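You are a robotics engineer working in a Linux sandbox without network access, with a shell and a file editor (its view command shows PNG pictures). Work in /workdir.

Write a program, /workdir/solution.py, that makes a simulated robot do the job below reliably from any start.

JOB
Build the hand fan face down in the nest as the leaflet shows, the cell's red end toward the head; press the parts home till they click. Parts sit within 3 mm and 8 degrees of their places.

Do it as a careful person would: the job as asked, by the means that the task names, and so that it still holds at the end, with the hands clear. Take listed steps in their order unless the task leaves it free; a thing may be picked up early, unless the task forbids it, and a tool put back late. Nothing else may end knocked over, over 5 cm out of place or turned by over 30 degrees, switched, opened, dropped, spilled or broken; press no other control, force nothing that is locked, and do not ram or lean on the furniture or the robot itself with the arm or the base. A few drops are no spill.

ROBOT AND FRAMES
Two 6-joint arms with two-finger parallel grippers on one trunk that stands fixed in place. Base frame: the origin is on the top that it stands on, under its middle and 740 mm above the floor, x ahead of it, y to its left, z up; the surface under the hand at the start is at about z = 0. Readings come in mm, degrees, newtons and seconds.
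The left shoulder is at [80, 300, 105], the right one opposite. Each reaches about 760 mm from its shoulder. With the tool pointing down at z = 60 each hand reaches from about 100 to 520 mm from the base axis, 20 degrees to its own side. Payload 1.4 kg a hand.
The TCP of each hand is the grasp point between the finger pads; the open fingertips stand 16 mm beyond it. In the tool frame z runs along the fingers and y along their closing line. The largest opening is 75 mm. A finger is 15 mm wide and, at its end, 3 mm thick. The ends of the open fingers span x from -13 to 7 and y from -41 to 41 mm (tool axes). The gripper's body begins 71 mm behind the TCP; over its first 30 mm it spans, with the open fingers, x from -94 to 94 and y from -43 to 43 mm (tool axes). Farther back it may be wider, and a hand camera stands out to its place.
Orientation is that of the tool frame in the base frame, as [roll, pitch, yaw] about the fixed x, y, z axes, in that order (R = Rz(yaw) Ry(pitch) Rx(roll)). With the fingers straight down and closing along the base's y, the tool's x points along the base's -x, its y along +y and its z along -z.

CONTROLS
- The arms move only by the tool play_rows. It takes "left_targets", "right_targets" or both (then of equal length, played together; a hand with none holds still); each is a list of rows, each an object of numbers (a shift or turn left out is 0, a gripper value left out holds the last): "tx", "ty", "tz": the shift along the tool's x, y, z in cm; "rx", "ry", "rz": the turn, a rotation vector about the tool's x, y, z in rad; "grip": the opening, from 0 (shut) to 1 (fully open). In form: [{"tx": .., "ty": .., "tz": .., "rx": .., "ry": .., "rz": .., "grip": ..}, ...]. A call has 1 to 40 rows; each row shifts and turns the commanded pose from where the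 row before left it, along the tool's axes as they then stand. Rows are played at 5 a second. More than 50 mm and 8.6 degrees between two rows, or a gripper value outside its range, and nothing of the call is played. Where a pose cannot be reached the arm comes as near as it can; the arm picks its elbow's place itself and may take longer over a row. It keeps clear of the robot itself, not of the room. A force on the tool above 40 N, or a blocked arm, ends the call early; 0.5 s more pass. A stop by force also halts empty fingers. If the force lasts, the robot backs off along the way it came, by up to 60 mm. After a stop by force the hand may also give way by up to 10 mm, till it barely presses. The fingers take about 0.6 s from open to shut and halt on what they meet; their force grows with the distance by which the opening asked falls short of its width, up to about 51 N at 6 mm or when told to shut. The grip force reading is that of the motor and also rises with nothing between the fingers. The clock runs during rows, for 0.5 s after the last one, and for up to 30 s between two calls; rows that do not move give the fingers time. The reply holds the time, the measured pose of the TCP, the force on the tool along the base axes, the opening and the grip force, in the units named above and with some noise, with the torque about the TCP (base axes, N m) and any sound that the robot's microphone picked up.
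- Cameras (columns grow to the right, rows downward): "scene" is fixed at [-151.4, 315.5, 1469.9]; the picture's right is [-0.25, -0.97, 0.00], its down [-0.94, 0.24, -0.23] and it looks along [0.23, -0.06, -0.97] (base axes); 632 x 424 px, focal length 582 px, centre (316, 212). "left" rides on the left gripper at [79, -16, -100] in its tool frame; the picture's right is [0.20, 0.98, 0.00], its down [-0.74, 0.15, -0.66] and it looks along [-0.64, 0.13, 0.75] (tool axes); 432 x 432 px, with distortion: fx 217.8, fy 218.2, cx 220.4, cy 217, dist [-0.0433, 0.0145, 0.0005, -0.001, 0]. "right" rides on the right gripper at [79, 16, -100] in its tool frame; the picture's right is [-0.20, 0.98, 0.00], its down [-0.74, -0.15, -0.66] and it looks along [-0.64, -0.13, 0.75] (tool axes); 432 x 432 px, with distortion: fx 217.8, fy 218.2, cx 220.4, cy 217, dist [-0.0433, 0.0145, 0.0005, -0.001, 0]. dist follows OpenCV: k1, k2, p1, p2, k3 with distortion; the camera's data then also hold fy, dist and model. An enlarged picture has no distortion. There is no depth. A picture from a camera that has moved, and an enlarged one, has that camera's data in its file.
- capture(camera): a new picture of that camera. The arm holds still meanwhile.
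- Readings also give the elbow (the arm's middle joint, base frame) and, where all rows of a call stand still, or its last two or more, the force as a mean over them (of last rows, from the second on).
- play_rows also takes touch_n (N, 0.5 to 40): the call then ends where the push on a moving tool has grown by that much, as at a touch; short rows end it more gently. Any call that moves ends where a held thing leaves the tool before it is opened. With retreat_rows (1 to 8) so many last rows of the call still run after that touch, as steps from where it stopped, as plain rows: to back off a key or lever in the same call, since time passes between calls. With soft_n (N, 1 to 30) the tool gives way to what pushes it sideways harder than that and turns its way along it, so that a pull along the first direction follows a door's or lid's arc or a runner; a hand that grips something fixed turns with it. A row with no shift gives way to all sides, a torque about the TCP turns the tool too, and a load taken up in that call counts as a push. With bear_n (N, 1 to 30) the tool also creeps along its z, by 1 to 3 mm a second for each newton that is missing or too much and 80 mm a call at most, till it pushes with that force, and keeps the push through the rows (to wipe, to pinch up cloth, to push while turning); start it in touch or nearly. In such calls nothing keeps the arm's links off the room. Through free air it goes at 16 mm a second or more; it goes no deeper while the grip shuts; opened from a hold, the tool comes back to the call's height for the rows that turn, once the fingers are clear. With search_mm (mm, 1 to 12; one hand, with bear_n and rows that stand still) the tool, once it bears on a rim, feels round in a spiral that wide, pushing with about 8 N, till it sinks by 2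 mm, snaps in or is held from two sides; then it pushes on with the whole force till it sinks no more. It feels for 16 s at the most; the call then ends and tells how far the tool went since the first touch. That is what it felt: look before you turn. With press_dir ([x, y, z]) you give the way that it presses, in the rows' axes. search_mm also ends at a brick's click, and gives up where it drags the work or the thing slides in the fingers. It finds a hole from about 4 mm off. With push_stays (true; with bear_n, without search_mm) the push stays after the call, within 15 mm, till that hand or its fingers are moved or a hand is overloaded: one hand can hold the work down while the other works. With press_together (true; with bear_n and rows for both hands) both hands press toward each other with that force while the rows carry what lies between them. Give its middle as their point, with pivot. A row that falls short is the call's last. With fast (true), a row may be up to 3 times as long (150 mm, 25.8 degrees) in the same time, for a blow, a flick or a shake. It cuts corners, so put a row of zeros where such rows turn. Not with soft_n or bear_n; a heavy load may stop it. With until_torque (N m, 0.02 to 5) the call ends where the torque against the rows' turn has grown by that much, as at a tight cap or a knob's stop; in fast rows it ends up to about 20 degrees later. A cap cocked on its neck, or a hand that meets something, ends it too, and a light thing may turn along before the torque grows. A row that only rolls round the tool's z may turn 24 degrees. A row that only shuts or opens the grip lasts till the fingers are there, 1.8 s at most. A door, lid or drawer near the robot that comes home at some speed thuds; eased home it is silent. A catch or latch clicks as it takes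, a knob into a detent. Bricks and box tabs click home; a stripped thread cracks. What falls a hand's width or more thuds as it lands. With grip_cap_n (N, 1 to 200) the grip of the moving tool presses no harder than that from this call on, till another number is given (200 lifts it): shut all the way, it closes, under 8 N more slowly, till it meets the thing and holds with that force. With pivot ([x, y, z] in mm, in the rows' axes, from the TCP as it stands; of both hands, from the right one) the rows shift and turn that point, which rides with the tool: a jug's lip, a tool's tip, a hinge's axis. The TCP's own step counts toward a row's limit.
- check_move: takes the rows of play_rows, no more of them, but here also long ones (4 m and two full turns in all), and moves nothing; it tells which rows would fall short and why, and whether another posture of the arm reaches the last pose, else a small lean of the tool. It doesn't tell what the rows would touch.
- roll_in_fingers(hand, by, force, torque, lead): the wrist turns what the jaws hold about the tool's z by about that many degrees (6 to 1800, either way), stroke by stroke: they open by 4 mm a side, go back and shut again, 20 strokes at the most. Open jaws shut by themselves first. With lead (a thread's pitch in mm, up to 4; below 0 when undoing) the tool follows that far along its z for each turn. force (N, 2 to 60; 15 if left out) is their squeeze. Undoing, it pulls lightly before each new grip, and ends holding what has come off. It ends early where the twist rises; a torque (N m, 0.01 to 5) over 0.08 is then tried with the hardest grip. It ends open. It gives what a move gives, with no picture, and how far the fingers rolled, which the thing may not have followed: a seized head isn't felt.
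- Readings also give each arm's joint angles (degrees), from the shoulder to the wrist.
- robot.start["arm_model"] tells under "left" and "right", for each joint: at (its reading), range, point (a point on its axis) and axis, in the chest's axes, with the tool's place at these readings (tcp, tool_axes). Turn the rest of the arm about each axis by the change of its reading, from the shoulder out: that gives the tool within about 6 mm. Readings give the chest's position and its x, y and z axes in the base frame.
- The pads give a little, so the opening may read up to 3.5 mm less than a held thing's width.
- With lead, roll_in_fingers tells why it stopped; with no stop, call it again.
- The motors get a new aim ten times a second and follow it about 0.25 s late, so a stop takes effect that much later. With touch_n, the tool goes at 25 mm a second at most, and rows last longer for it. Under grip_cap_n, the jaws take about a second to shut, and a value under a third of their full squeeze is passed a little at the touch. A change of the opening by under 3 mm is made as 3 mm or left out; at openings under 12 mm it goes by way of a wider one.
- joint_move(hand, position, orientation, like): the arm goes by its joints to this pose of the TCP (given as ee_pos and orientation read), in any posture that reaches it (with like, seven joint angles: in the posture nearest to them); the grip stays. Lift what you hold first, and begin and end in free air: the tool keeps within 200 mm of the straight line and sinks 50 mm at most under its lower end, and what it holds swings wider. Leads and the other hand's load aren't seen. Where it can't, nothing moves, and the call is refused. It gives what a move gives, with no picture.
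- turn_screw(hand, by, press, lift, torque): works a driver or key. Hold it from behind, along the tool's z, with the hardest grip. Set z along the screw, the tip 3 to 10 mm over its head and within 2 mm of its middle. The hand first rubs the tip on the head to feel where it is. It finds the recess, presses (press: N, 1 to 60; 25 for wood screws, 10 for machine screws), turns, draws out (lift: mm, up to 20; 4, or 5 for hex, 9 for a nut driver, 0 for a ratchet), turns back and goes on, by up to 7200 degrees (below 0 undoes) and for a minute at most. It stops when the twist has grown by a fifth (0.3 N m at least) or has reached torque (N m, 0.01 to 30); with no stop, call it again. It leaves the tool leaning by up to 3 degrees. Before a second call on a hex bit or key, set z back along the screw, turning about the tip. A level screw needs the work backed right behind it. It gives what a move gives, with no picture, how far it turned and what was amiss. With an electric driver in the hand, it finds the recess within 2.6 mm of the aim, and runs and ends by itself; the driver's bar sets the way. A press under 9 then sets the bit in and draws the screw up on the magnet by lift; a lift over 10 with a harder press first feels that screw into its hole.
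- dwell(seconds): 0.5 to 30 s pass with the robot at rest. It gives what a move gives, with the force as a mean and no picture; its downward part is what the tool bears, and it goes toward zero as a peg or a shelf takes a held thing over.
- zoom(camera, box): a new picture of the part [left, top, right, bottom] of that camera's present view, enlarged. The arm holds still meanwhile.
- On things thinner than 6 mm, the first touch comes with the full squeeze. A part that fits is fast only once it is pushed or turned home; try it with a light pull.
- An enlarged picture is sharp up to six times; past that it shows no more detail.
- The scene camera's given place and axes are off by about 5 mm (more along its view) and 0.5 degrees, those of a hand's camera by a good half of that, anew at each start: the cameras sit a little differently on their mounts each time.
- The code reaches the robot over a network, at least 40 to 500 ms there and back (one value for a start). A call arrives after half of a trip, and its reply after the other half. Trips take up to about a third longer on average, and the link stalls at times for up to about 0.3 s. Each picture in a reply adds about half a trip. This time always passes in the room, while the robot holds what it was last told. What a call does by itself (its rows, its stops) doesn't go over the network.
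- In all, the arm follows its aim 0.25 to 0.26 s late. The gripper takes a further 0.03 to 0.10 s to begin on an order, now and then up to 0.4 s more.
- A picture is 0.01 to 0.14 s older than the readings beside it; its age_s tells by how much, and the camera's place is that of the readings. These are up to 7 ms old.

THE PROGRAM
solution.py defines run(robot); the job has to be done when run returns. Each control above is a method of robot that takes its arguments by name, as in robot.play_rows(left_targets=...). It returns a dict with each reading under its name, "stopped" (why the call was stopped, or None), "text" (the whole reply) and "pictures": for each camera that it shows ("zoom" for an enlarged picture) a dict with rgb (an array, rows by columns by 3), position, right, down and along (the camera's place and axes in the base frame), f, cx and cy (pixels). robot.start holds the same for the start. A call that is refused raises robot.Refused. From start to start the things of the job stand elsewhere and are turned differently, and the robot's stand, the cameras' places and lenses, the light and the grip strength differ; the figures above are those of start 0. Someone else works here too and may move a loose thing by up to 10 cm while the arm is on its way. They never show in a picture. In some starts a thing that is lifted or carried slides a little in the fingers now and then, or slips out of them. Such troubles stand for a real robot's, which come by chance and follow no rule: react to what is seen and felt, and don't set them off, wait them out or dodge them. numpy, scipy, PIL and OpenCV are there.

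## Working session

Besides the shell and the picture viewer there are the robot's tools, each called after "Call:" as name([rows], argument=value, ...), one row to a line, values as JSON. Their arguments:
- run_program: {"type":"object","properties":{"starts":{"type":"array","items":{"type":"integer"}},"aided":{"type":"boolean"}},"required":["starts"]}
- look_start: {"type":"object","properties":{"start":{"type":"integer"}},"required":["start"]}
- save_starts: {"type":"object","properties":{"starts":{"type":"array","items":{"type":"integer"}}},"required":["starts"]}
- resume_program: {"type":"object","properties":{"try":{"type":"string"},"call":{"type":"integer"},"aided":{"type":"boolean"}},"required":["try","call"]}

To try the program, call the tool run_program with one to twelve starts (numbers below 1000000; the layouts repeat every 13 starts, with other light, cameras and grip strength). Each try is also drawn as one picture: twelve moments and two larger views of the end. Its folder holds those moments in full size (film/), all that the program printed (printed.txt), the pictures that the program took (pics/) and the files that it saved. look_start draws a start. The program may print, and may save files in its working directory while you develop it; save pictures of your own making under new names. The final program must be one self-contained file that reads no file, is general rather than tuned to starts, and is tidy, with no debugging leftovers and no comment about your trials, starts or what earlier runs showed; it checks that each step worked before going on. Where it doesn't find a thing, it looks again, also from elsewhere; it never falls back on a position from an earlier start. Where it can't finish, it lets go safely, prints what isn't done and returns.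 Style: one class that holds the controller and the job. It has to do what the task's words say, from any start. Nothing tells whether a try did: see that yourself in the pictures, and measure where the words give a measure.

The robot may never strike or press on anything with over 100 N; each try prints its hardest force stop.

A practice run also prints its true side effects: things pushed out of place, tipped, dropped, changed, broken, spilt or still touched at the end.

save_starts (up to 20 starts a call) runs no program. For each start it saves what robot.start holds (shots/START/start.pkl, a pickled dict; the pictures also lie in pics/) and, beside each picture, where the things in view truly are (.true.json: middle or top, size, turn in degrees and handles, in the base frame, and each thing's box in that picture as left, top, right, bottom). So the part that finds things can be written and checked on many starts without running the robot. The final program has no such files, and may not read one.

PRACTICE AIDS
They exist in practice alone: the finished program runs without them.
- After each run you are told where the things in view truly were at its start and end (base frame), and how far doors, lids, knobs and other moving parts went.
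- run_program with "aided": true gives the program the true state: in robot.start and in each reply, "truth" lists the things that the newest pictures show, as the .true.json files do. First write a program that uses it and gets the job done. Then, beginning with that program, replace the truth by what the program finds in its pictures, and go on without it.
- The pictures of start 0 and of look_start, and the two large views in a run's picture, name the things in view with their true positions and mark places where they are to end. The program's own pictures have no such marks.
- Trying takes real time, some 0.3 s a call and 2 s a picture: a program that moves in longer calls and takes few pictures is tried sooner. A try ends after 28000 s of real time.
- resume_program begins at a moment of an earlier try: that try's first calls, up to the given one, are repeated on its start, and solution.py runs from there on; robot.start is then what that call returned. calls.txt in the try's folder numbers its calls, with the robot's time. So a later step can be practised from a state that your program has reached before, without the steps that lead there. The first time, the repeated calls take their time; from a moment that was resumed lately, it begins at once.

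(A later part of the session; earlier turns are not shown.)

Call:
run_program(starts=[3], aided=true)

```text
start 3: the program crashed; ended at 0 s after 1 calls; force stops 0; side effects: none; picture: runs/003_start3/film.png
truly, at the start (base frame, mm): front housing middle [244.0, 163.0, 13.0], turned -133.0 degrees; ceramic cooler tile middle [159.0, 25.0, 16.0], turned -97.0 degrees; round grille middle [261.0, -462.0, 6.0], turned -124.0 degrees; copper heat sink middle [221.0, 91.0, 5.0], turned 69.0 degrees; small motor middle [30.0, 94.0, 8.0], turned 12.0 degrees; small rotor middle [94.0, 150.0, 8.0], turned -131.0 degrees; bare frame middle [365.0, 14.0, 9.0], turned 13.0 degrees; driver board middle [153.0, -25.0, 19.0], turned -97.0 degrees; banded cell middle [380.0, -218.0, 9.0], turned -144.0 degrees; cell clamp middle [237.0, -306.0, 6.0], turned -132.0 degrees; wire loop middle [146.0, -75.0, 16.0], turned -97.0 degrees; open back shell middle [363.0, -361.0, 17.0], turned -2.0 degrees; trim ring middle [122.0, -544.0, 5.0], turned 36.0 degrees; carton of front housings middle [543.0, 345.0, 55.0], turned -92.0 degrees; hand fan leaflet middle [550.0, -183.0, 133.0], turned -86.0 degrees; carton of back shells middle [549.0, 155.0, 70.0], turned -91.0 degrees
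truly, at the end (base frame, mm): front housing middle [244.0, 163.0, 13.0], turned -133.0 degrees; ceramic cooler tile middle [159.0, 25.0, 16.0], turned -97.0 degrees; round grille middle [261.0, -462.0, 6.0], turned -124.0 degrees; copper heat sink middle [221.0, 91.0, 5.0], turned 69.0 degrees; small motor middle [30.0, 94.0, 8.0], turned 12.0 degrees; small rotor middle [94.0, 150.0, 8.0], turned -131.0 degrees; bare frame middle [365.0, 14.0, 9.0], turned 13.0 degrees; driver board middle [153.0, -25.0, 19.0], turned -97.0 degrees; banded cell middle [380.0, -218.0, 9.0], turned -144.0 degrees; cell clamp middle [237.0, -306.0, 6.0], turned -132.0 degrees; wire loop middle [146.0, -75.0, 16.0], turned -97.0 degrees; open back shell middle [363.0, -361.0, 17.0], turned -2.0 degrees; trim ring middle [122.0, -544.0, 5.0], turned 36.0 degrees; carton of front housings middle [543.0, 345.0, 55.0], turned -92.0 degrees; hand fan leaflet middle [550.0, -183.0, 133.0], turned -86.0 degrees; carton of back shells middle [549.0, 155.0, 70.0], turned -91.0 degrees
Traceback (most recent call last):
  File "solution.py", line 4, in run
    r=robot.joint_move(hand='left',position=[250,520,250],orientation=[180,0,-130])
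Refused: it found no way there; nothing moved
```

```bash
cd /workdir; cat > tmp/kin.py <<'E'
import numpy as np, pickle
from scipy.spatial.transform import Rotation as Rot
from scipy.optimize import least_squares
class Arm:
    def __init__(s,m,chest=(0,-0.1,104.9)):
        idx=[0,1,3,4,5,6]
        s.at=np.array(m['at'])[idx]; s.rng=np.array(m['range'])[idx]
        s.pt=np.array(m['point'])[idx]+chest; s.ax=np.array(m['axis'])[idx]
        s.ax/=np.linalg.norm(s.ax,axis=1)[:,None]
        s.tcp=np.array(m['tcp'])+chest; s.R=np.array(m['tool_axes']).T
    def fk(s,q,full=False):
        R=np.eye(3);t=np.zeros(3);P=[];A=[]
        for i in range(6):
            P.append(R@s.pt[i]+t);A.append(R@s.ax[i])
            Ri=Rot.from_rotvec(s.ax[i]*np.radians(q[i]-s.at[i])).as_matrix()
            t=t+R@(s.pt[i]-Ri@s.pt[i]);R=R@Ri
        if full: return R@s.tcp+t,R@s.R,np.array(P),np.array(A)
        return R@s.tcp+t,R@s.R
    def ik(s,p,R,q0=None):
        q=np.array(s.at if q0 is None else q0,float)
        for it in range(60):
            x,Q,P,A=s.fk(q,True)
            e=np.r_[p-x,200*Rot.from_matrix(R@Q.T).as_rotvec()]
            if np.abs(e).max()<.01:break
            J=np.vstack([np.cross(A,x-P).T,200*A.T])
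            d=np.degrees(J.T@np.linalg.solve(J@J.T+25*np.eye(6),e))
            d*=min(1,20/np.abs(d).max())
            q=q+d
        return q,np.abs(e).max()
if __name__=='__main__':
    st=pickle.load(open('shots/0/start.pkl','rb'))
    a=Arm(st['arm_model']['left'])
    R0=np.diag([-1.,1,-1])
    for z in (10,40,80,120,160,200,250):
        for r in (80,120,160,200,250,300,350,400,450,500,550):
            q,e=a.ik(np.array([60+r,300,z]),R0)
            ok=np.all((q>=a.rng[:,0])&(q<=a.rng[:,1]))
            print(z,r,np.round(q[1:4]),round(e,1),'' if ok else 'X',end=' | ')
        print()
E
python3 tmp/kin.py
```

```text
10 80 [-31. 153.  57.] 0.0  | 10 120 [-19. 147.  52.] 0.0  | 10 160 [ -9. 140.  49.] 0.0  | 10 200 [  0. 132.  48.] 0.0  | 10 250 [ 11. 120.  49.] 0.0  | 10 300 [ 21. 107.  52.] 0.0  | 10 350 [31. 92. 57.] 0.0  | 10 400 [42. 73. 65.] 0.0  | 10 450 [57. 46. 77.] 0.0  | 10 500 [81. -0. 98.] 24.9 X | 10 550 [84. -3. 97.] 64.2 X | 
40 80 [-33. 147.  66.] 0.0  | 40 120 [-22. 142.  60.] 0.0  | 40 160 [-12. 135.  57.] 0.0  | 40 200 [ -3. 127.  56.] 0.0  | 40 250 [  8. 116.  56.] 0.0  | 40 300 [ 18. 103.  59.] 0.0  | 40 350 [29. 88. 64.] 0.0  | 40 400 [41. 68. 71.] 0.0  | 40 450 [58. 37. 84.] 0.0  | 40 500 [ 80.  -3. 102.] 30.4 X | 40 550 [81. -3. 99.] 69.5 X | 
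80 80 [-34. 139.  76.] 0.0  | 80 120 [-24. 134.  70.] 0.0  | 80 160 [-14. 127.  67.] 0.0  | 80 200 [ -5. 120.  65.] 0.0  | 80 250 [  6. 109.  65.] 0.0  | 80 300 [16. 96. 68.] 0.0  | 80 350 [28. 80. 72.] 0.0  | 80 400 [41. 60. 80.] 0.0  | 80 450 [ 71.   2. 106.] 3.8 X | 80 500 [ 76.  -3. 106.] 41.1 X | 80 550 [ 77.  -3. 103.] 78.9 X | 
120 80 [-34. 129.  84.] 0.0  | 120 120 [-24. 125.  80.] 0.0  | 120 160 [-15. 119.  76.] 0.0  | 120 200 [ -6. 111.  75.] 0.0  | 120 250 [  5. 101.  74.] 0.0  | 120 300 [16. 88. 77.] 0.0  | 120 350 [28. 71. 81.] 0.0  | 120 400 [43. 47. 90.] 0.0 X | 120 450 [ 70.  -3. 113.] 17.8 X | 120 500 [ 72.  -3. 109.] 53.1 X | 120 550 [ 74.  -3. 106.] 89.6 X | 
160 80 [-32. 119.  92.] 0.0 X | 160 120 [-23. 115.  88.] 0.0 X | 160 160 [-14. 109.  85.] 0.0  | 160 200 [ -6. 102.  84.] 0.0  | 160 250 [ 5. 91. 84.] 0.0  | 160 300 [17. 78. 86.] 0.0  | 160 350 [30. 59. 91.] 0.0 X | 160 400 [ 55.  14. 111.] 0.2 X | 160 450 [ 66.  -3. 116.] 32.5 X | 160 500 [ 68.  -3. 112.] 66.1 X | 160 550 [ 70.  -3. 109.] 101.3 X | 
200 80 [-29. 108. 100.] 0.0 X | 200 120 [-20. 104.  97.] 0.0 X | 200 160 [-12.  98.  94.] 0.0 X | 200 200 [-4. 91. 93.] 0.0 X | 200 250 [ 7. 80. 93.] 0.0 X | 200 300 [19. 65. 96.] 0.0 X | 200 350 [ 35.  40. 104.] 0.0 X | 200 400 [ 60.  -3. 123.] 17.8 X | 200 450 [ 62.  -3. 119.] 47.7 X | 200 500 [ 65.  -3. 115.] 79.8 X | 200 550 [ 67.  -3. 111.] 113.7 X | 
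250 80 [-23.  93. 111.] 0.0 X | 250 120 [-16.  88. 108.] 0.0 X | 250 160 [ -8.  82. 106.] 0.0 X | 250 200 [  1.  74. 105.] 0.0 X | 250 250 [ 12.  61. 107.] 0.0 X | 250 300 [ 28.  39. 113.] 0.0 X | 250 350 [ 52.  -3. 130.] 14.4 X | 250 400 [ 56.  -3. 126.] 38.9 X | 250 450 [ 58.  -3. 122.] 66.9 X | 250 500 [ 61.  -3. 118.] 97.3 X | 250 550 [ 63.  -3. 115.] 129.9 X | 
```

Call:
run_program(starts=[3], aided=true)

```text
start 3: the program crashed; ended at 4 s after 3 calls; force stops 0; side effects: hf stock2 was pushed out of place; picture: runs/004_start3/film.png
truly, at the start (base frame, mm): front housing middle [244.0, 163.0, 13.0], turned -133.0 degrees; ceramic cooler tile middle [159.0, 25.0, 16.0], turned -97.0 degrees; round grille middle [261.0, -462.0, 6.0], turned -124.0 degrees; copper heat sink middle [221.0, 91.0, 5.0], turned 69.0 degrees; small motor middle [30.0, 94.0, 8.0], turned 12.0 degrees; small rotor middle [94.0, 150.0, 8.0], turned -131.0 degrees; bare frame middle [365.0, 14.0, 9.0], turned 13.0 degrees; driver board middle [153.0, -25.0, 19.0], turned -97.0 degrees; banded cell middle [380.0, -218.0, 9.0], turned -144.0 degrees; cell clamp middle [237.0, -306.0, 6.0], turned -132.0 degrees; wire loop middle [146.0, -75.0, 16.0], turned -97.0 degrees; open back shell middle [363.0, -361.0, 17.0], turned -2.0 degrees; trim ring middle [122.0, -544.0, 5.0], turned 36.0 degrees; carton of front housings middle [543.0, 345.0, 55.0], turned -92.0 degrees; hand fan leaflet middle [550.0, -183.0, 133.0], turned -86.0 degrees; carton of back shells middle [549.0, 155.0, 70.0], turned -91.0 degrees
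truly, at the end (base frame, mm): front housing middle [244.0, 163.0, 13.0], turned -133.0 degrees; ceramic cooler tile middle [159.0, 25.0, 16.0], turned -97.0 degrees; round grille middle [261.0, -462.0, 6.0], turned -124.0 degrees; copper heat sink middle [221.0, 91.0, 5.0], turned 69.0 degrees; small motor middle [30.0, 94.0, 8.0], turned 12.0 degrees; small rotor middle [94.0, 150.0, 8.0], turned -131.0 degrees; bare frame middle [365.0, 14.0, 9.0], turned 13.0 degrees; driver board middle [153.0, -25.0, 19.0], turned -97.0 degrees; banded cell middle [380.0, -218.0, 9.0], turned -144.0 degrees; cell clamp middle [237.0, -306.0, 6.0], turned -132.0 degrees; wire loop middle [146.0, -75.0, 16.0], turned -97.0 degrees; open back shell middle [357.0, -357.0, 17.0], turned -5.0 degrees; trim ring middle [122.0, -544.0, 5.0], turned 36.0 degrees; carton of rotors middle [409.0, -506.0, 93.0], turned -28.0 degrees; carton of front housings middle [543.0, 345.0, 55.0], turned -92.0 degrees
.0, 16.0], 'size': [20.0, 20.0, 4.0], 'yaw': -97.0, 'tilt': 0, 'foot_top_z': [14.0, 18.0]}, 'round grille': {'name': 'round grille', 'centre': [261.0, -462.0, 6.0], 'size': [54.0, 54.0, 13.0], 'yaw': -124.0, 'tilt': 0, 'foot_top_z': [0.0, 13.0]}, 'copper heat sink': {'name': 'copper heat sink', 'centre': [221.0, 91.0, 5.0], 'size': [20.0, 20.0, 9.0], 'yaw': 69.0, 'tilt': 0, 'foot_top_z': [0.0, 9.0]}, 'small motor': {'name': 'small motor', 'centre': [30.0, 94.0, 8.0], 'size': [15.0, 15.0, 21.0], 'yaw': 12.0, 'tilt': 90, 'foot_top_z': [0.0, 15.0]}, 'small rotor': {'name': 'small rotor', 'centre': [94.0, 150.0, 8.0], 'size': [39.0, 39.0, 17.0], 'yaw': -131.0, 'tilt': 0, 'foot_top_z': [0.0, 17.0]}, 'bare frame': {'name': 'bare frame', 'centre': [365.0, 14.0, 9.0], 'size': [54.0, 157.0, 17.0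], 'yaw': 13.0, 'tilt': 0, 'foot_top_z': [0.0, 17.0]}, 'driver board': {'name': 'driver board', 'centre': [153.0, -25.0, 19.0], 'size': [26.0, 22.0, 10.0], 'yaw': -97.0, 'tilt': 0, 'foot_top_z': [14.0, 24.0]}, 'banded cell': {'name': 'banded cell', 'centre': [380.0, -218.0, 9.0], 'size': [18.0, 65.0, 18.0], 'yaw': -144.0, 'tilt': 0, 'foot_top_z': [0.0, 18.0]}, 'cell clamp': {'name': 'cell clamp', 'centre': [237.0, -306.0, 6.0], 'size': [25.0, 14.0, 12.0], 'yaw': -132.0, 'tilt': 0, 'foot_top_z': [0.0, 12.0]}, 'wire loop': {'name': 'wire loop', 'centre': [146.0, -75.0, 16.0], 'size': [31.0, 33.0, 4.0], 'yaw': -97.0, 'tilt': 0, 'foot_top_z': [13.0, 18.0]}, 'open back shell': {'name': 'open back shell', 'centre': [357.0, -357.0, 17.0], 'size': [62.0, 160.0, 45.0], 'yaw': -5.0, 'tilt': 6, 'foot_top_z': [-14.0, 48.0]}, 'trim ring': {'name': 'trim ring', 'centre': [122.0, -544.0, 5.0], 'size': [59.0, 59.0, 11.0], 'yaw': 36.0, 'tilt': 0, 'foot_top_z': [0.0, 11.0]}, 'carton of rotors': {'name': 'carton of rotors', 'centre': [409.0, -506.0, 93.0], 'size': [170.0, 220.0, 170.0], 'yaw': -28.0, 'tilt': 6, 'foot_top_z': [0.0, 187.0]}, 'carton of front housings': {'name': 'carton of front housings', 'centre': [543.0, 345.0, 55.0], 'size': [170.0, 220.0, 110.0], 'yaw': -92.0, 'tilt': 0, 'foot_top_z': [0.0, 110.0]}}
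Traceback (most recent call last):
  File "solution.py", line 16, in run
    b=T['hand fan leaflet']['box']
      ~^^^^^^^^^^^^^^^^^^^^
KeyError: 'hand fan leaflet'
```

View /workdir/runs/004_start3/film.png

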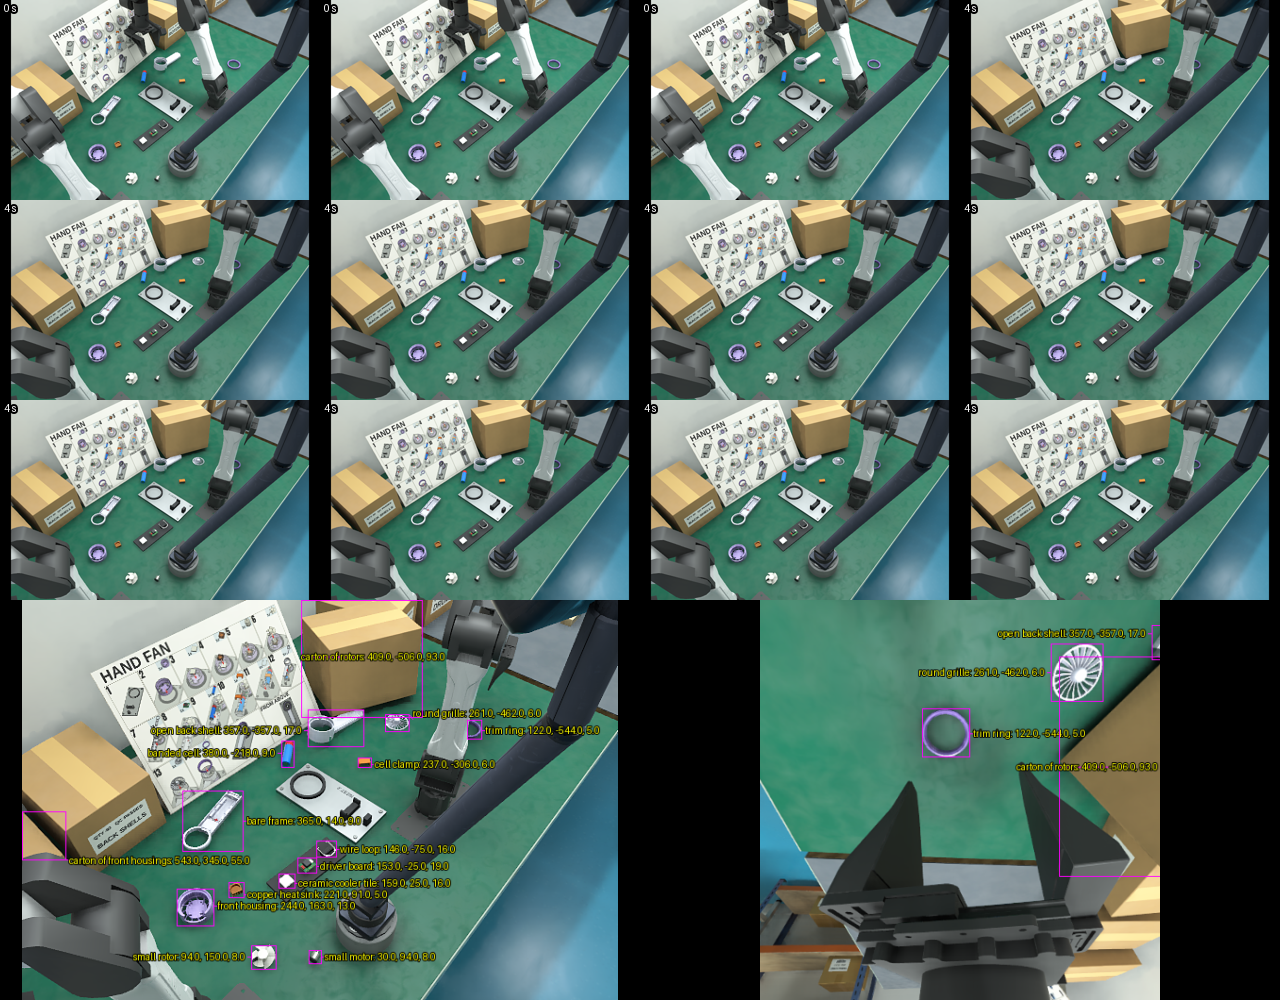

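```bash
cd /workdir; ls -R runs/004_start3; cat runs/004_start3/calls.txt; head -c 2500 runs/004_start3/printed.txt
```

```text
runs/004_start3:
calls.txt
film
film.png
pics
printed.txt
solution.py

runs/004_start3/film:
00_0s.png
01_0s.png
02_0s.png
03_4s.png
04_4s.png
05_4s.png
06_4s.png
07_4s.png
08_4s.png
09_4s.png
10_4s.png
11_4s.png

runs/004_start3/pics:
000_left.json
000_left.png
000_right.json
000_right.png
000_scene.json
000_scene.png
003_scene.json
003_scene.png
1 1.5 s joint_move
2 3.3 s joint_move
3 3.6 s capture
time: 1.5
left_ee_pos: [204.3, 503.5, 148.6]
left_orientation: [179.9, 0.5, -130.1]
left_wrist_force: [1.3, 2.2, 0.7]
left_ft_torque: [0.01, -0.05, 0.03]
left_grip_width: 75.0
left_gripper_force: 0.1
left_joint angles: [-53.8, 4.3, 0.0, 94.7, 80.5, 90.1, -3.9]
left_elbow: [83.1, 332.0, 367.9]
right_ee_pos: [399.4, -294.5, 119.2]
right_orientation: [179.5, -1.3, 179.9]
right_wrist_force: [-0.5, -0.1, 0.4]
right_ft_torque: [0.0, 0.02, -0.02]
right_grip_width: 75.0
right_gripper_force: 0.1
right_joint angles: [0.5, 26.3, 0.0, 73.6, 81.3, 89.5, 0.6]
right_elbow: [196.9, -299.0, 341.9]
chest position: [0.0, 0.0, 104.9]
chest axes: [[1.0, 0.0001, 0.0], [-0.0001, 1.0, 0.0], [0.0, 0.0, 1.0]]
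time: 3.3
left_ee_pos: [202.4, 501.5, 148.6]
left_orientation: [179.8, 0.0, -130.2]
left_wrist_force: [1.6, 1.7, 0.5]
left_ft_torque: [0.02, -0.02, 0.01]
left_grip_width: 75.0
left_gripper_force: 0.1
left_joint angles: [-53.9, 4.1, 0.0, 95.0, 80.8, 90.2, -4.1]
left_elbow: [83.1, 332.0, 367.9]
right_ee_pos: [122.8, -541.9, 150.3]
right_orientation: [179.3, 0.2, 110.6]
right_wrist_force: [0.5, -0.6, -0.4]
right_ft_torque: [0.01, -0.03, 0.03]
right_grip_width: 75.0
right_gripper_force: 0.2
right_joint angles: [-75.0, 4.8, 0.0, 93.8, 81.3, 89.3, -5.5]
right_elbow: [70.8, -341.1, 368.0]
chest position: [0.0, 0.0, 104.9]
chest axes: [[1.0, -0.0002, 0.0], [0.0002, 1.0, 0.0], [0.0, 0.0, 1.0]]
taken
dict_keys(['stopped', 'text', 'taken', 'truth', 'pictures'])
{'front housing': {'name': 'front housing', 'centre': [244.0, 163.0, 13.0], 'size': [59.0, 59.0, 26.0], 'yaw': -133.0, 'tilt': 0, 'foot_top_z': [0.0, 26.0]}, 'ceramic cooler tile': {'name': 'ceramic cooler tile', 'centre': [159.0, 25.0, 16.0], 'size': [20.0, 20.0, 4.0], 'yaw': -97.0, 'tilt': 0, 'foot_top_z': [14.0, 18.0]}, 'round grille': {'name': 'round grille', 'centre': [261.0, -462.0, 6.0], 'size': [54.0, 54.0, 13.0], 'yaw': -124.0, 'tilt': 0, 'foot_top_z': [0.0, 13.0]}, 'copper heat sink': {'name': 'copper heat sink', 'centre': [221.0, 91.0, 5.0], 'size': [20.0, 20.0, 9.0], 'yaw': 69.0, 'tilt': 0, 'foot_top_z': [0.0, 9.0]}, 'small motor': {'name': 'small motor', 'centre': [30.0, 94.0, 8.0], 'size': [15.0, 15.0, 21.0], 'yaw': 12.0, 'tilt': 90, 'foot_top_z': [0.0, 15.0]}, 'small rotor': {'name': 'small rotor', 'centre': [94.0, 150.0, 8.0], 'size': [39.0, 39.0, 17.0], 'yaw': -131.0, 'tilt': 0, 'foot_top_z': [0.0, 17.0]}, 'bare frame': {'name': 'bare frame', 'centre': [365.0, 14.0, 9.0], 'size': [54.0, 157.0, 17.0], 'yaw':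 13.0, 
```

```bash
cd /workdir; cat > solution.py <<'E'
import numpy as np, json
from PIL import Image
from scipy.spatial.transform import Rotation as Rot
def run(robot):
    r=robot.play_rows(left_targets=[{'tx':3}]*4,right_targets=[{'tx':3}]*4)
    print(r['text']); print(r.keys(), r['pictures'].keys())
    r=robot.joint_move(hand='right',position=[100,-520,150],orientation=[180,0,110])
    r=robot.capture(camera='scene')
    p=r['pictures']['scene']
    def proj(X):
        d=np.array(X)-p['position']; z=d@p['along']
        return p['cx']+p['f']*(d@p['right'])/z, p['cy']+p['f']*(d@p['down'])/z
    b=[80,10,340,215]
    w=(b[2]-b[0]);h=b[3]-b[1]
    z=robot.zoom(camera='scene',box=b); print(z['text']); print({k:v for k,v in z['pictures']['zoom'].items() if k!='rgb'}, z['pictures']['zoom']['rgb'].shape)
    for (x,y) in [(130,100),(190,75),(260,50),(150,160),(210,125),(280,100),(230,170)]:
        z=robot.zoom(camera='scene',box=[int(x-52),max(0,int(y-40)),int(x+53),int(y+40)])
        print({k:v for k,v in z['pictures']['zoom'].items() if k!='rgb'}, z['pictures']['zoom']['rgb'].shape)
E
```

```text
(no output)
```

Call:
run_program(starts=[3])

```text
start 3: the program ran to its end; ended at 7 s after 11 calls; force stops 0; side effects: none; picture: runs/005_start3/film.png
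truly, at the start (base frame, mm): front housing middle [244.0, 163.0, 13.0], turned -133.0 degrees; ceramic cooler tile middle [159.0, 25.0, 16.0], turned -97.0 degrees; round grille middle [261.0, -462.0, 6.0], turned -124.0 degrees; copper heat sink middle [221.0, 91.0, 5.0], turned 69.0 degrees; small motor middle [30.0, 94.0, 8.0], turned 12.0 degrees; small rotor middle [94.0, 150.0, 8.0], turned -131.0 degrees; bare frame middle [365.0, 14.0, 9.0], turned 13.0 degrees; driver board middle [153.0, -25.0, 19.0], turned -97.0 degrees; banded cell middle [380.0, -218.0, 9.0], turned -144.0 degrees; cell clamp middle [237.0, -306.0, 6.0], turned -132.0 degrees; wire loop middle [146.0, -75.0, 16.0], turned -97.0 degrees; open back shell middle [363.0, -361.0, 17.0], turned -2.0 degrees; trim ring middle [122.0, -544.0, 5.0], turned 36.0 degrees; carton of front housings middle [543.0, 345.0, 55.0], turned -92.0 degrees; hand fan leaflet middle [550.0, -183.0, 133.0], turned -86.0 degrees; carton of back shells middle [549.0, 155.0, 70.0], turned -91.0 degrees
truly, at the end (base frame, mm): front housing middle [244.0, 163.0, 13.0], turned -133.0 degrees; ceramic cooler tile middle [159.0, 25.0, 16.0], turned -97.0 degrees; round grille middle [261.0, -462.0, 6.0], turned -124.0 degrees; copper heat sink middle [221.0, 91.0, 5.0], turned 69.0 degrees; small motor middle [30.0, 94.0, 8.0], turned 12.0 degrees; small rotor middle [94.0, 150.0, 8.0], turned -131.0 degrees; bare frame middle [365.0, 14.0, 9.0], turned 13.0 degrees; driver board middle [153.0, -25.0, 19.0], turned -97.0 degrees; banded cell middle [380.0, -218.0, 9.0], turned -144.0 degrees; cell clamp middle [237.0, -306.0, 6.0], turned -132.0 degrees; wire loop middle [146.0, -75.0, 16.0], turned -97.0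 degrees; open back shell middle [363.0, -361.0, 17.0], turned -2.0 degrees; trim ring middle [122.0, -544.0, 5.0], turned 36.0 degrees; carton of front housings middle [543.0, 345.0, 55.0], turned -92.0 degrees; carton of back shells middle [549.0, 155.0, 70.0], turned -91.0 degrees; parts pallet middle [153.0, -25.0, 8.0], turned -97.0 degrees
ee_pos', 'left_orientation', 'left_wrist_force', 'left_ft_torque', 'left_grip_width', 'left_gripper_force', 'left_joint angles', 'left_elbow', 'right_ee_pos', 'right_orientation', 'right_wrist_force', 'right_ft_torque', 'right_grip_width', 'right_gripper_force', 'right_joint angles', 'right_elbow', "left joints allow a turn about the tool's z of", "right joints allow a turn about the tool's z of", 'chest position', 'chest axes', 'pictures']) dict_keys([])
2.07 times; it has an f, cx and cy of its own
{'position': array([-226.1,  371.6,  833.3]), 'right': array([-0.7646, -0.6444,  0.    ]), 'down': array([-0.4941,  0.5862, -0.6421]), 'along': array([ 0.4138, -0.4909, -0.7667]), 'f': 1178.8, 'cx': 535.2, 'cy': 417.8, 'age_s': 0.104} (424, 632, 3)
{'position': array([-226.1,  371.6,  833.3]), 'right': array([-0.7646, -0.6444,  0.    ]), 'down': array([-0.4941,  0.5862, -0.6421]), 'along': array([ 0.4138, -0.4909, -0.7667]), 'f': 3020.7, 'cx': 1299.2, 'cy': 805.6, 'age_s': 0.066} (424, 632, 3)
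{'position': array([-226.1,  371.6,  833.3]), 'right': array([-0.7646, -0.6444,  0.    ]), 'down': array([-0.4941,  0.5862, -0.6421]), 'along': array([ 0.4138, -0.4909, -0.7667]), 'f': 3020.7, 'cx': 981.1, 'cy': 938.1, 'age_s': 0.111} (424, 632, 3)
{'position': array([-226.1,  371.6,  833.3]), 'right': array([-0.7646, -0.6444,  0.    ]), 'down': array([-0.4941,  0.5862, -0.6421]), 'along': array([ 0.4138, -0.4909, -0.7667]), 'f': 3020.7, 'cx': 610.1, 'cy': 1070.6, 'age_s': 0.09} (424, 632, 3)
{'position': array([-226.1,  371.6,  833.3]), 'right': array([-0.7646, -0.6444,  0.    ]), 'down': array([-0.4941,  0.5862, -0.6421]), 'along': array([ 0.4138, -0.4909, -0.7667]), 'f': 3020.7, 'cx': 1193.2, 'cy': 487.6, 'age_s': 0.088} (424, 632, 3)
{'position': array([-226.1,  371.6,  833.3]), 'right': array([-0.7646, -0.6444,  0.    ]), 'down': array([-0.4941,  0.5862, -0.6421]), 'along': array([ 0.4138, -0.4909, -0.7667]), 'f': 3020.7, 'cx': 875.1, 'cy': 673.1, 'age_s': 0.067} (424, 632, 3)
{'position': array([-226.1,  371.6,  833.3]), 'right': array([-0.7646, -0.6444,  0.    ]), 'down': array([-0.4941,  0.5862, -0.6421]), 'along': array([ 0.4138, -0.4909, -0.7667]), 'f': 3020.7, 'cx': 504.1, 'cy': 805.6, 'age_s': 0.112} (424, 632, 3)
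{'position': array([-226.1,  371.6,  833.3]), 'right': array([-0.7646, -0.6444,  0.    ]), 'down': array([-0.4941,  0.5862, -0.6421]), 'along': array([ 0.4138, -0.4909, -0.7667]), 'f': 3020.7, 'cx': 769.1, 'cy': 434.6, 'age_s': 0.081} (424, 632, 3)
```

```bash
cd /workdir; ls runs/005_start3/pics; head -c 1800 runs/005_start3/printed.txt; python3 -c "
from PIL import Image; import numpy as np,glob
f=sorted(glob.glob('runs/005_start3/pics/*zoom*.png'))
a=[np.array(Image.open(x)) for x in f]
Image.fromarray(np.vstack([np.hstack(a[0:2]),np.hstack(a[2:4])])).save('tmp/a.png')
Image.fromarray(np.vstack([np.hstack(a[4:6]),np.hstack(a[6:8])])).save('tmp/b.png')"
```

```text
000_left.json
000_left.png
000_right.json
000_right.png
000_scene.json
000_scene.png
003_scene.json
003_scene.png
004_zoom.json
004_zoom.png
005_zoom.json
005_zoom.png
006_zoom.json
006_zoom.png
007_zoom.json
007_zoom.png
008_zoom.json
008_zoom.png
009_zoom.json
009_zoom.png
010_zoom.json
010_zoom.png
011_zoom.json
011_zoom.png
time: 1.4
left_ee_pos: [277.3, 296.7, 116.5]
left_orientation: [-179.5, -1.3, 180.0]
left_wrist_force: [2.2, 0.8, 0.9]
left_ft_torque: [-0.02, 0.0, -0.01]
left_grip_width: 75.0
left_gripper_force: 0.1
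left_joint angles: [0.4, -1.1, 0.0, 107.9, 74.5, 89.5, 0.5]
left_elbow: [75.1, 300.0, 368.9]
right_ee_pos: [279.8, -295.8, 124.5]
right_orientation: [179.5, -2.0, 179.8]
right_wrist_force: [1.6, -0.7, 1.0]
right_ft_torque: [0.01, 0.01, 0.0]
right_grip_width: 75.0
right_gripper_force: 0.0
right_joint angles: [0.6, 0.0, 0.0, 105.1, 76.9, 89.5, 0.7]
right_elbow: [80.1, -299.9, 368.9]
left joints allow a turn about the tool's z of: [120.0, -120.0]
right joints allow a turn about the tool's z of: [120.0, -120.0]
chest position: [0.0, 0.0, 104.9]
chest axes: [[1.0, 0.0, 0.0], [0.0, 1.0, 0.0], [0.0, 0.0, 1.0]]
dict_keys(['stopped', 'text', 'time', 'left_ee_pos', 'left_orientation', 'left_wrist_force', 'left_ft_torque', 'left_grip_width', 'left_gripper_force', 'left_joint angles', 'left_elbow', 'right_ee_pos', 'right_orientation', 'right_wrist_force', 'right_ft_torque', 'right_grip_width', 'right_gripper_force', 'right_joint angles', 'right_elbow', "left joints allow a turn about the tool's z of", "right joints allow a turn about the tool's z of", 'chest position', 'chest axes', 'pictures']) dict_keys([])
2.07 times; it has an f, cx and cy of its own
{'position': array([-226.1,  371.6,  833.3]), 'right': array([-0.7646, -0.6444,  0.    ]), 'down': array([-0.4941,  0.5862, -0.6421]), 'along': array([ 0.4138, -0.4909, -0.7667]), 'f': 1178.8, 'cx': 535.2, 'cy': 417.8, 'age_s': 0.104} (424, 632, 3)
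{'position': array([-226.1,  371.6,  833.3]), 'right': array([-0.7646, -0.6444,  0.    ]), 'down': array([-0.4941,  0.5862, -0.6421]), 'along': array([ 0.4138, -0.4909, -0.7667]), 'f': 3020
```

View /workdir/tmp/a.png

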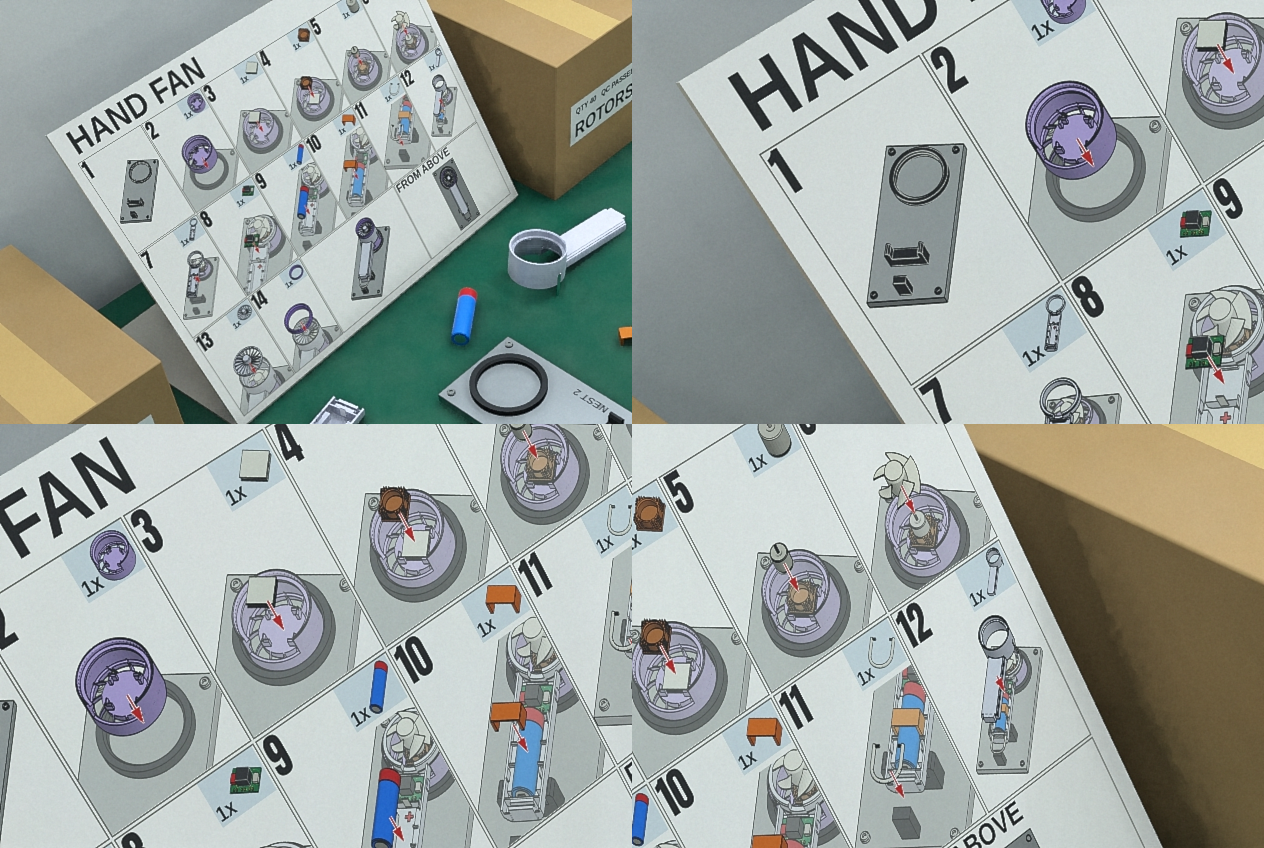

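View /workdir/tmp/b.png

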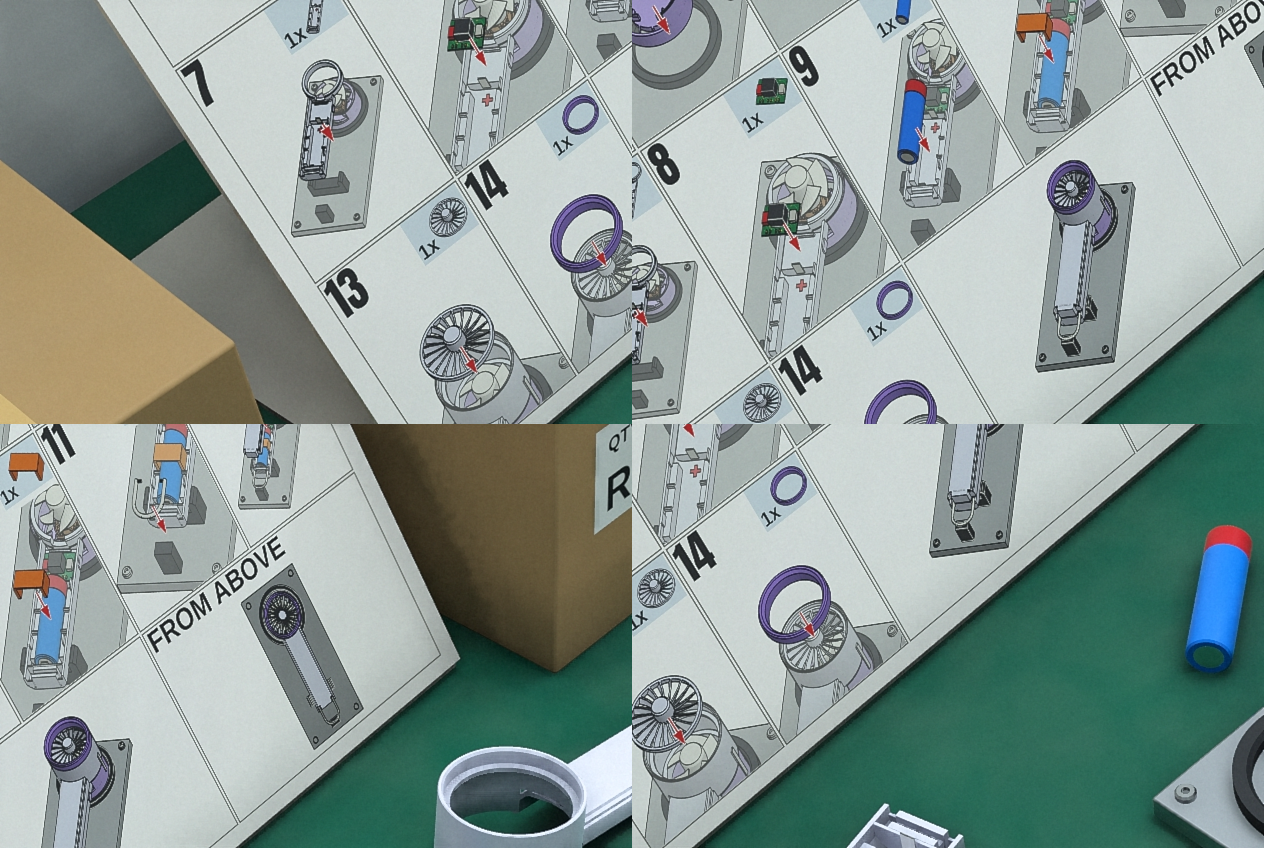

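```bash
cd /workdir; cat > solution.py <<'E'
import numpy as np, json, time, os
from scipy.spatial.transform import Rotation as Rot
def run(robot):
    print(os.getcwd(), os.listdir('.'))
    def show(tag,r):
        print(tag,r['time'],r['left_ee_pos'],r['left_orientation'],r['left_wrist_force'],r['left_joint angles'],r['left_grip_width'],r['stopped'])
    show('s',robot.start)
    r=robot.play_rows(left_targets=[{'tx':3}]*4); show('back',r)
    for i in range(3):
        r=robot.play_rows(left_targets=[{}]); show('zero',r)
    r=robot.dwell(seconds=2); show('dwell',r)
    for ax in('tx','ty','tz'):
        for sg in (1,-1):
            for i in range(6):
                r=robot.play_rows(left_targets=[{ax:.05*sg}]); show(ax+str(sg),r)
    for i in range(3):
        r=robot.play_rows(left_targets=[{'tz':1}]); show('down',r)
        r=robot.dwell(seconds=1); show('dwell',r)
    r=robot.play_rows(left_targets=[{'grip':0}]); show('shut',r)
    robot.capture(camera='left')
    robot.zoom(camera='left',box=[170,130,270,230])
    r=robot.play_rows(left_targets=[{'grip':.3}]); show('grip',r)
    robot.capture(camera='left')
    robot.zoom(camera='left',box=[170,130,270,230])
E
```

```text
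(no output)
```

Call:
run_program(starts=[5])

```text
start 5: the program ran to its end; ended at 54 s after 53 calls; force stops 0; side effects: none; picture: runs/006_start5/film.png
truly, at the start (base frame, mm): front housing middle [280.0, 80.0, 13.0], turned -155.0 degrees; ceramic cooler tile middle [292.0, 454.0, 16.0], turned -105.0 degrees; round grille middle [188.0, 36.0, 6.0], turned -30.0 degrees; copper heat sink middle [375.0, 290.0, 5.0], turned -134.0 degrees; small motor middle [396.0, 190.0, 8.0], turned 122.0 degrees; small rotor middle [316.0, 284.0, 8.0], turned -62.0 degrees; bare frame middle [407.0, 482.0, 9.0], turned 159.0 degrees; driver board middle [280.0, 406.0, 19.0], turned -105.0 degrees; banded cell middle [249.0, 261.0, 9.0], turned 0.0 degrees; cell clamp middle [35.0, 129.0, 6.0], turned 171.0 degrees; wire loop middle [266.0, 358.0, 16.0], turned -105.0 degrees; open back shell middle [425.0, -9.0, 17.0], turned 7.0 degrees; trim ring middle [118.0, -157.0, 5.0], turned 151.0 degrees; parts pallet middle [280.0, 406.0, 8.0], turned -105.0 degrees; carton of trim rings middle [599.0, -345.0, 55.0], turned -88.0 degrees; hand fan leaflet middle [604.0, 160.0, 133.0], turned -91.0 degrees
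truly, at the end (base frame, mm): front housing middle [280.0, 80.0, 13.0], turned -155.0 degrees; ceramic cooler tile middle [292.0, 454.0, 16.0], turned -105.0 degrees; round grille middle [188.0, 36.0, 6.0], turned -30.0 degrees; copper heat sink middle [375.0, 290.0, 5.0], turned -134.0 degrees; small motor middle [396.0, 190.0, 8.0], turned 122.0 degrees; small rotor middle [316.0, 284.0, 8.0], turned -62.0 degrees; bare frame middle [407.0, 482.0, 9.0], turned 159.0 degrees; driver board middle [280.0, 406.0, 19.0], turned -105.0 degrees; banded cell middle [249.0, 261.0, 9.0], turned 0.0 degrees; cell clamp middle [35.0, 129.0, 6.0], turned 171.0 degrees; wire loop middle [266.0, 358.0, 16.0], turned -105.0 degrees; open back shell middle [425.0, -9.0, 17.0], turned 7.0 degrees; trim ring middle [118.0, -157.0, 5.0], turned 151.0 degrees; parts pallet middle [280.0, 406.0, 8.0], turned -105.0 degrees; carton of trim rings middle [599.0, -345.0, 55.0], turned -88.0 degrees; carton of rotors middle [593.0, -155.0, 85.0], turned -89.0 degrees
, 0.9, -0.8] [0.7, -1.5, 0.0, 108.2, 74.6, 89.4, 0.7] 74.9 None
tz1 31.4 [275.6, 295.2, 116.5] [-179.4, -1.3, -180.0] [-0.7, 0.2, 0.7] [0.7, -1.5, 0.0, 108.2, 74.6, 89.4, 0.7] 74.9 None
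tz1 32.4 [275.8, 295.5, 116.4] [-179.4, -1.3, -179.9] [0.0, 0.8, 0.7] [0.6, -1.4, 0.0, 108.2, 74.5, 89.4, 0.7] 74.9 None
tz1 33.4 [275.8, 295.0, 116.4] [-179.4, -1.3, -180.0] [0.1, -0.7, 1.2] [0.7, -1.5, 0.0, 108.2, 74.5, 89.4, 0.7] 74.9 None
tz1 34.4 [276.5, 295.0, 116.1] [-179.4, -1.1, 180.0] [0.0, 0.8, 0.1] [0.7, -1.5, 0.0, 108.3, 74.3, 89.4, 0.7] 74.9 None
tz1 35.4 [276.4, 295.0, 116.1] [-179.4, -1.1, 180.0] [0.1, 0.2, 0.5] [0.7, -1.5, 0.0, 108.3, 74.3, 89.4, 0.7] 74.9 None
tz1 36.3 [276.4, 295.0, 116.1] [-179.4, -1.2, 180.0] [-0.2, -0.1, 0.3] [0.7, -1.5, 0.0, 108.3, 74.3, 89.4, 0.7] 74.9 None
tz-1 37.3 [276.4, 295.0, 116.0] [-179.4, -1.2, 180.0] [0.7, -0.7, -0.1] [0.7, -1.5, 0.0, 108.3, 74.3, 89.4, 0.7] 74.9 None
tz-1 38.3 [276.3, 295.0, 116.1] [-179.4, -1.2, 180.0] [0.9, 0.4, -0.2] [0.8, -1.5, 0.0, 108.3, 74.3, 89.4, 0.7] 74.9 None
tz-1 39.2 [276.2, 294.9, 116.1] [-179.4, -1.2, 180.0] [-0.5, 0.0, -0.3] [0.8, -1.5, 0.0, 108.3, 74.4, 89.4, 0.7] 74.9 None
tz-1 40.2 [276.2, 294.9, 116.1] [-179.4, -1.2, 180.0] [-0.8, 0.5, 0.0] [0.8, -1.5, 0.0, 108.3, 74.4, 89.4, 0.7] 74.9 None
tz-1 41.1 [276.2, 294.9, 116.1] [-179.4, -1.2, 180.0] [0.5, 0.1, 0.2] [0.8, -1.5, 0.0, 108.3, 74.4, 89.4, 0.8] 74.9 None
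tz-1 42.1 [276.1, 294.9, 116.2] [-179.4, -1.2, 180.0] [-0.1, 0.8, -0.5] [0.8, -1.5, 0.0, 108.3, 74.4, 89.4, 0.8] 74.9 None
down 43.1 [277.0, 294.6, 108.4] [-179.4, -0.9, 180.0] [0.4, 1.3, 1.4] [0.8, -1.4, 0.0, 109.9, 72.3, 89.4, 0.8] 74.9 None
dwell 44.8 [276.9, 294.7, 108.5] [-179.4, -0.9, 180.0] [0.4, 0.4, 1.2] [0.8, -1.5, 0.0, 109.9, 72.4, 89.4, 0.8] 74.9 None
down 45.8 [276.9, 294.6, 100.1] [-179.4, -0.7, -180.0] [-0.1, -0.2, 0.8] [0.8, -1.4, 0.0, 111.8, 70.3, 89.4, 0.8] 74.9 None
dwell 47.6 [276.8, 294.6, 100.0] [-179.4, -0.7, -180.0] [0.7, 0.3, 1.1] [0.8, -1.4, 0.0, 111.8, 70.3, 89.4, 0.8] 74.9 None
down 48.5 [276.2, 294.9, 90.6] [-179.4, -0.7, -180.0] [0.0, -0.5, 0.8] [0.7, -1.4, 0.0, 114.0, 68.1, 89.4, 0.8] 74.9 None
dwell 50.3 [276.1, 294.7, 90.6] [-179.4, -0.7, -180.0] [-0.4, 1.0, 0.7] [0.8, -1.4, 0.0, 114.0, 68.1, 89.4, 0.8] 74.9 None
shut 51.6 [276.2, 294.8, 89.3] [-179.4, -0.9, 180.0] [0.5, 0.0, 0.1] [0.7, -1.1, 0.0, 114.0, 67.9, 89.3, 0.7] 0.0 None
grip 53.6 [276.1, 295.0, 89.0] [-179.4, -0.8, 180.0] [1.8, -0.1, 0.7] [0.7, -1.2, 0.0, 114.1, 67.9, 89.4, 0.8] 22.0 None
```

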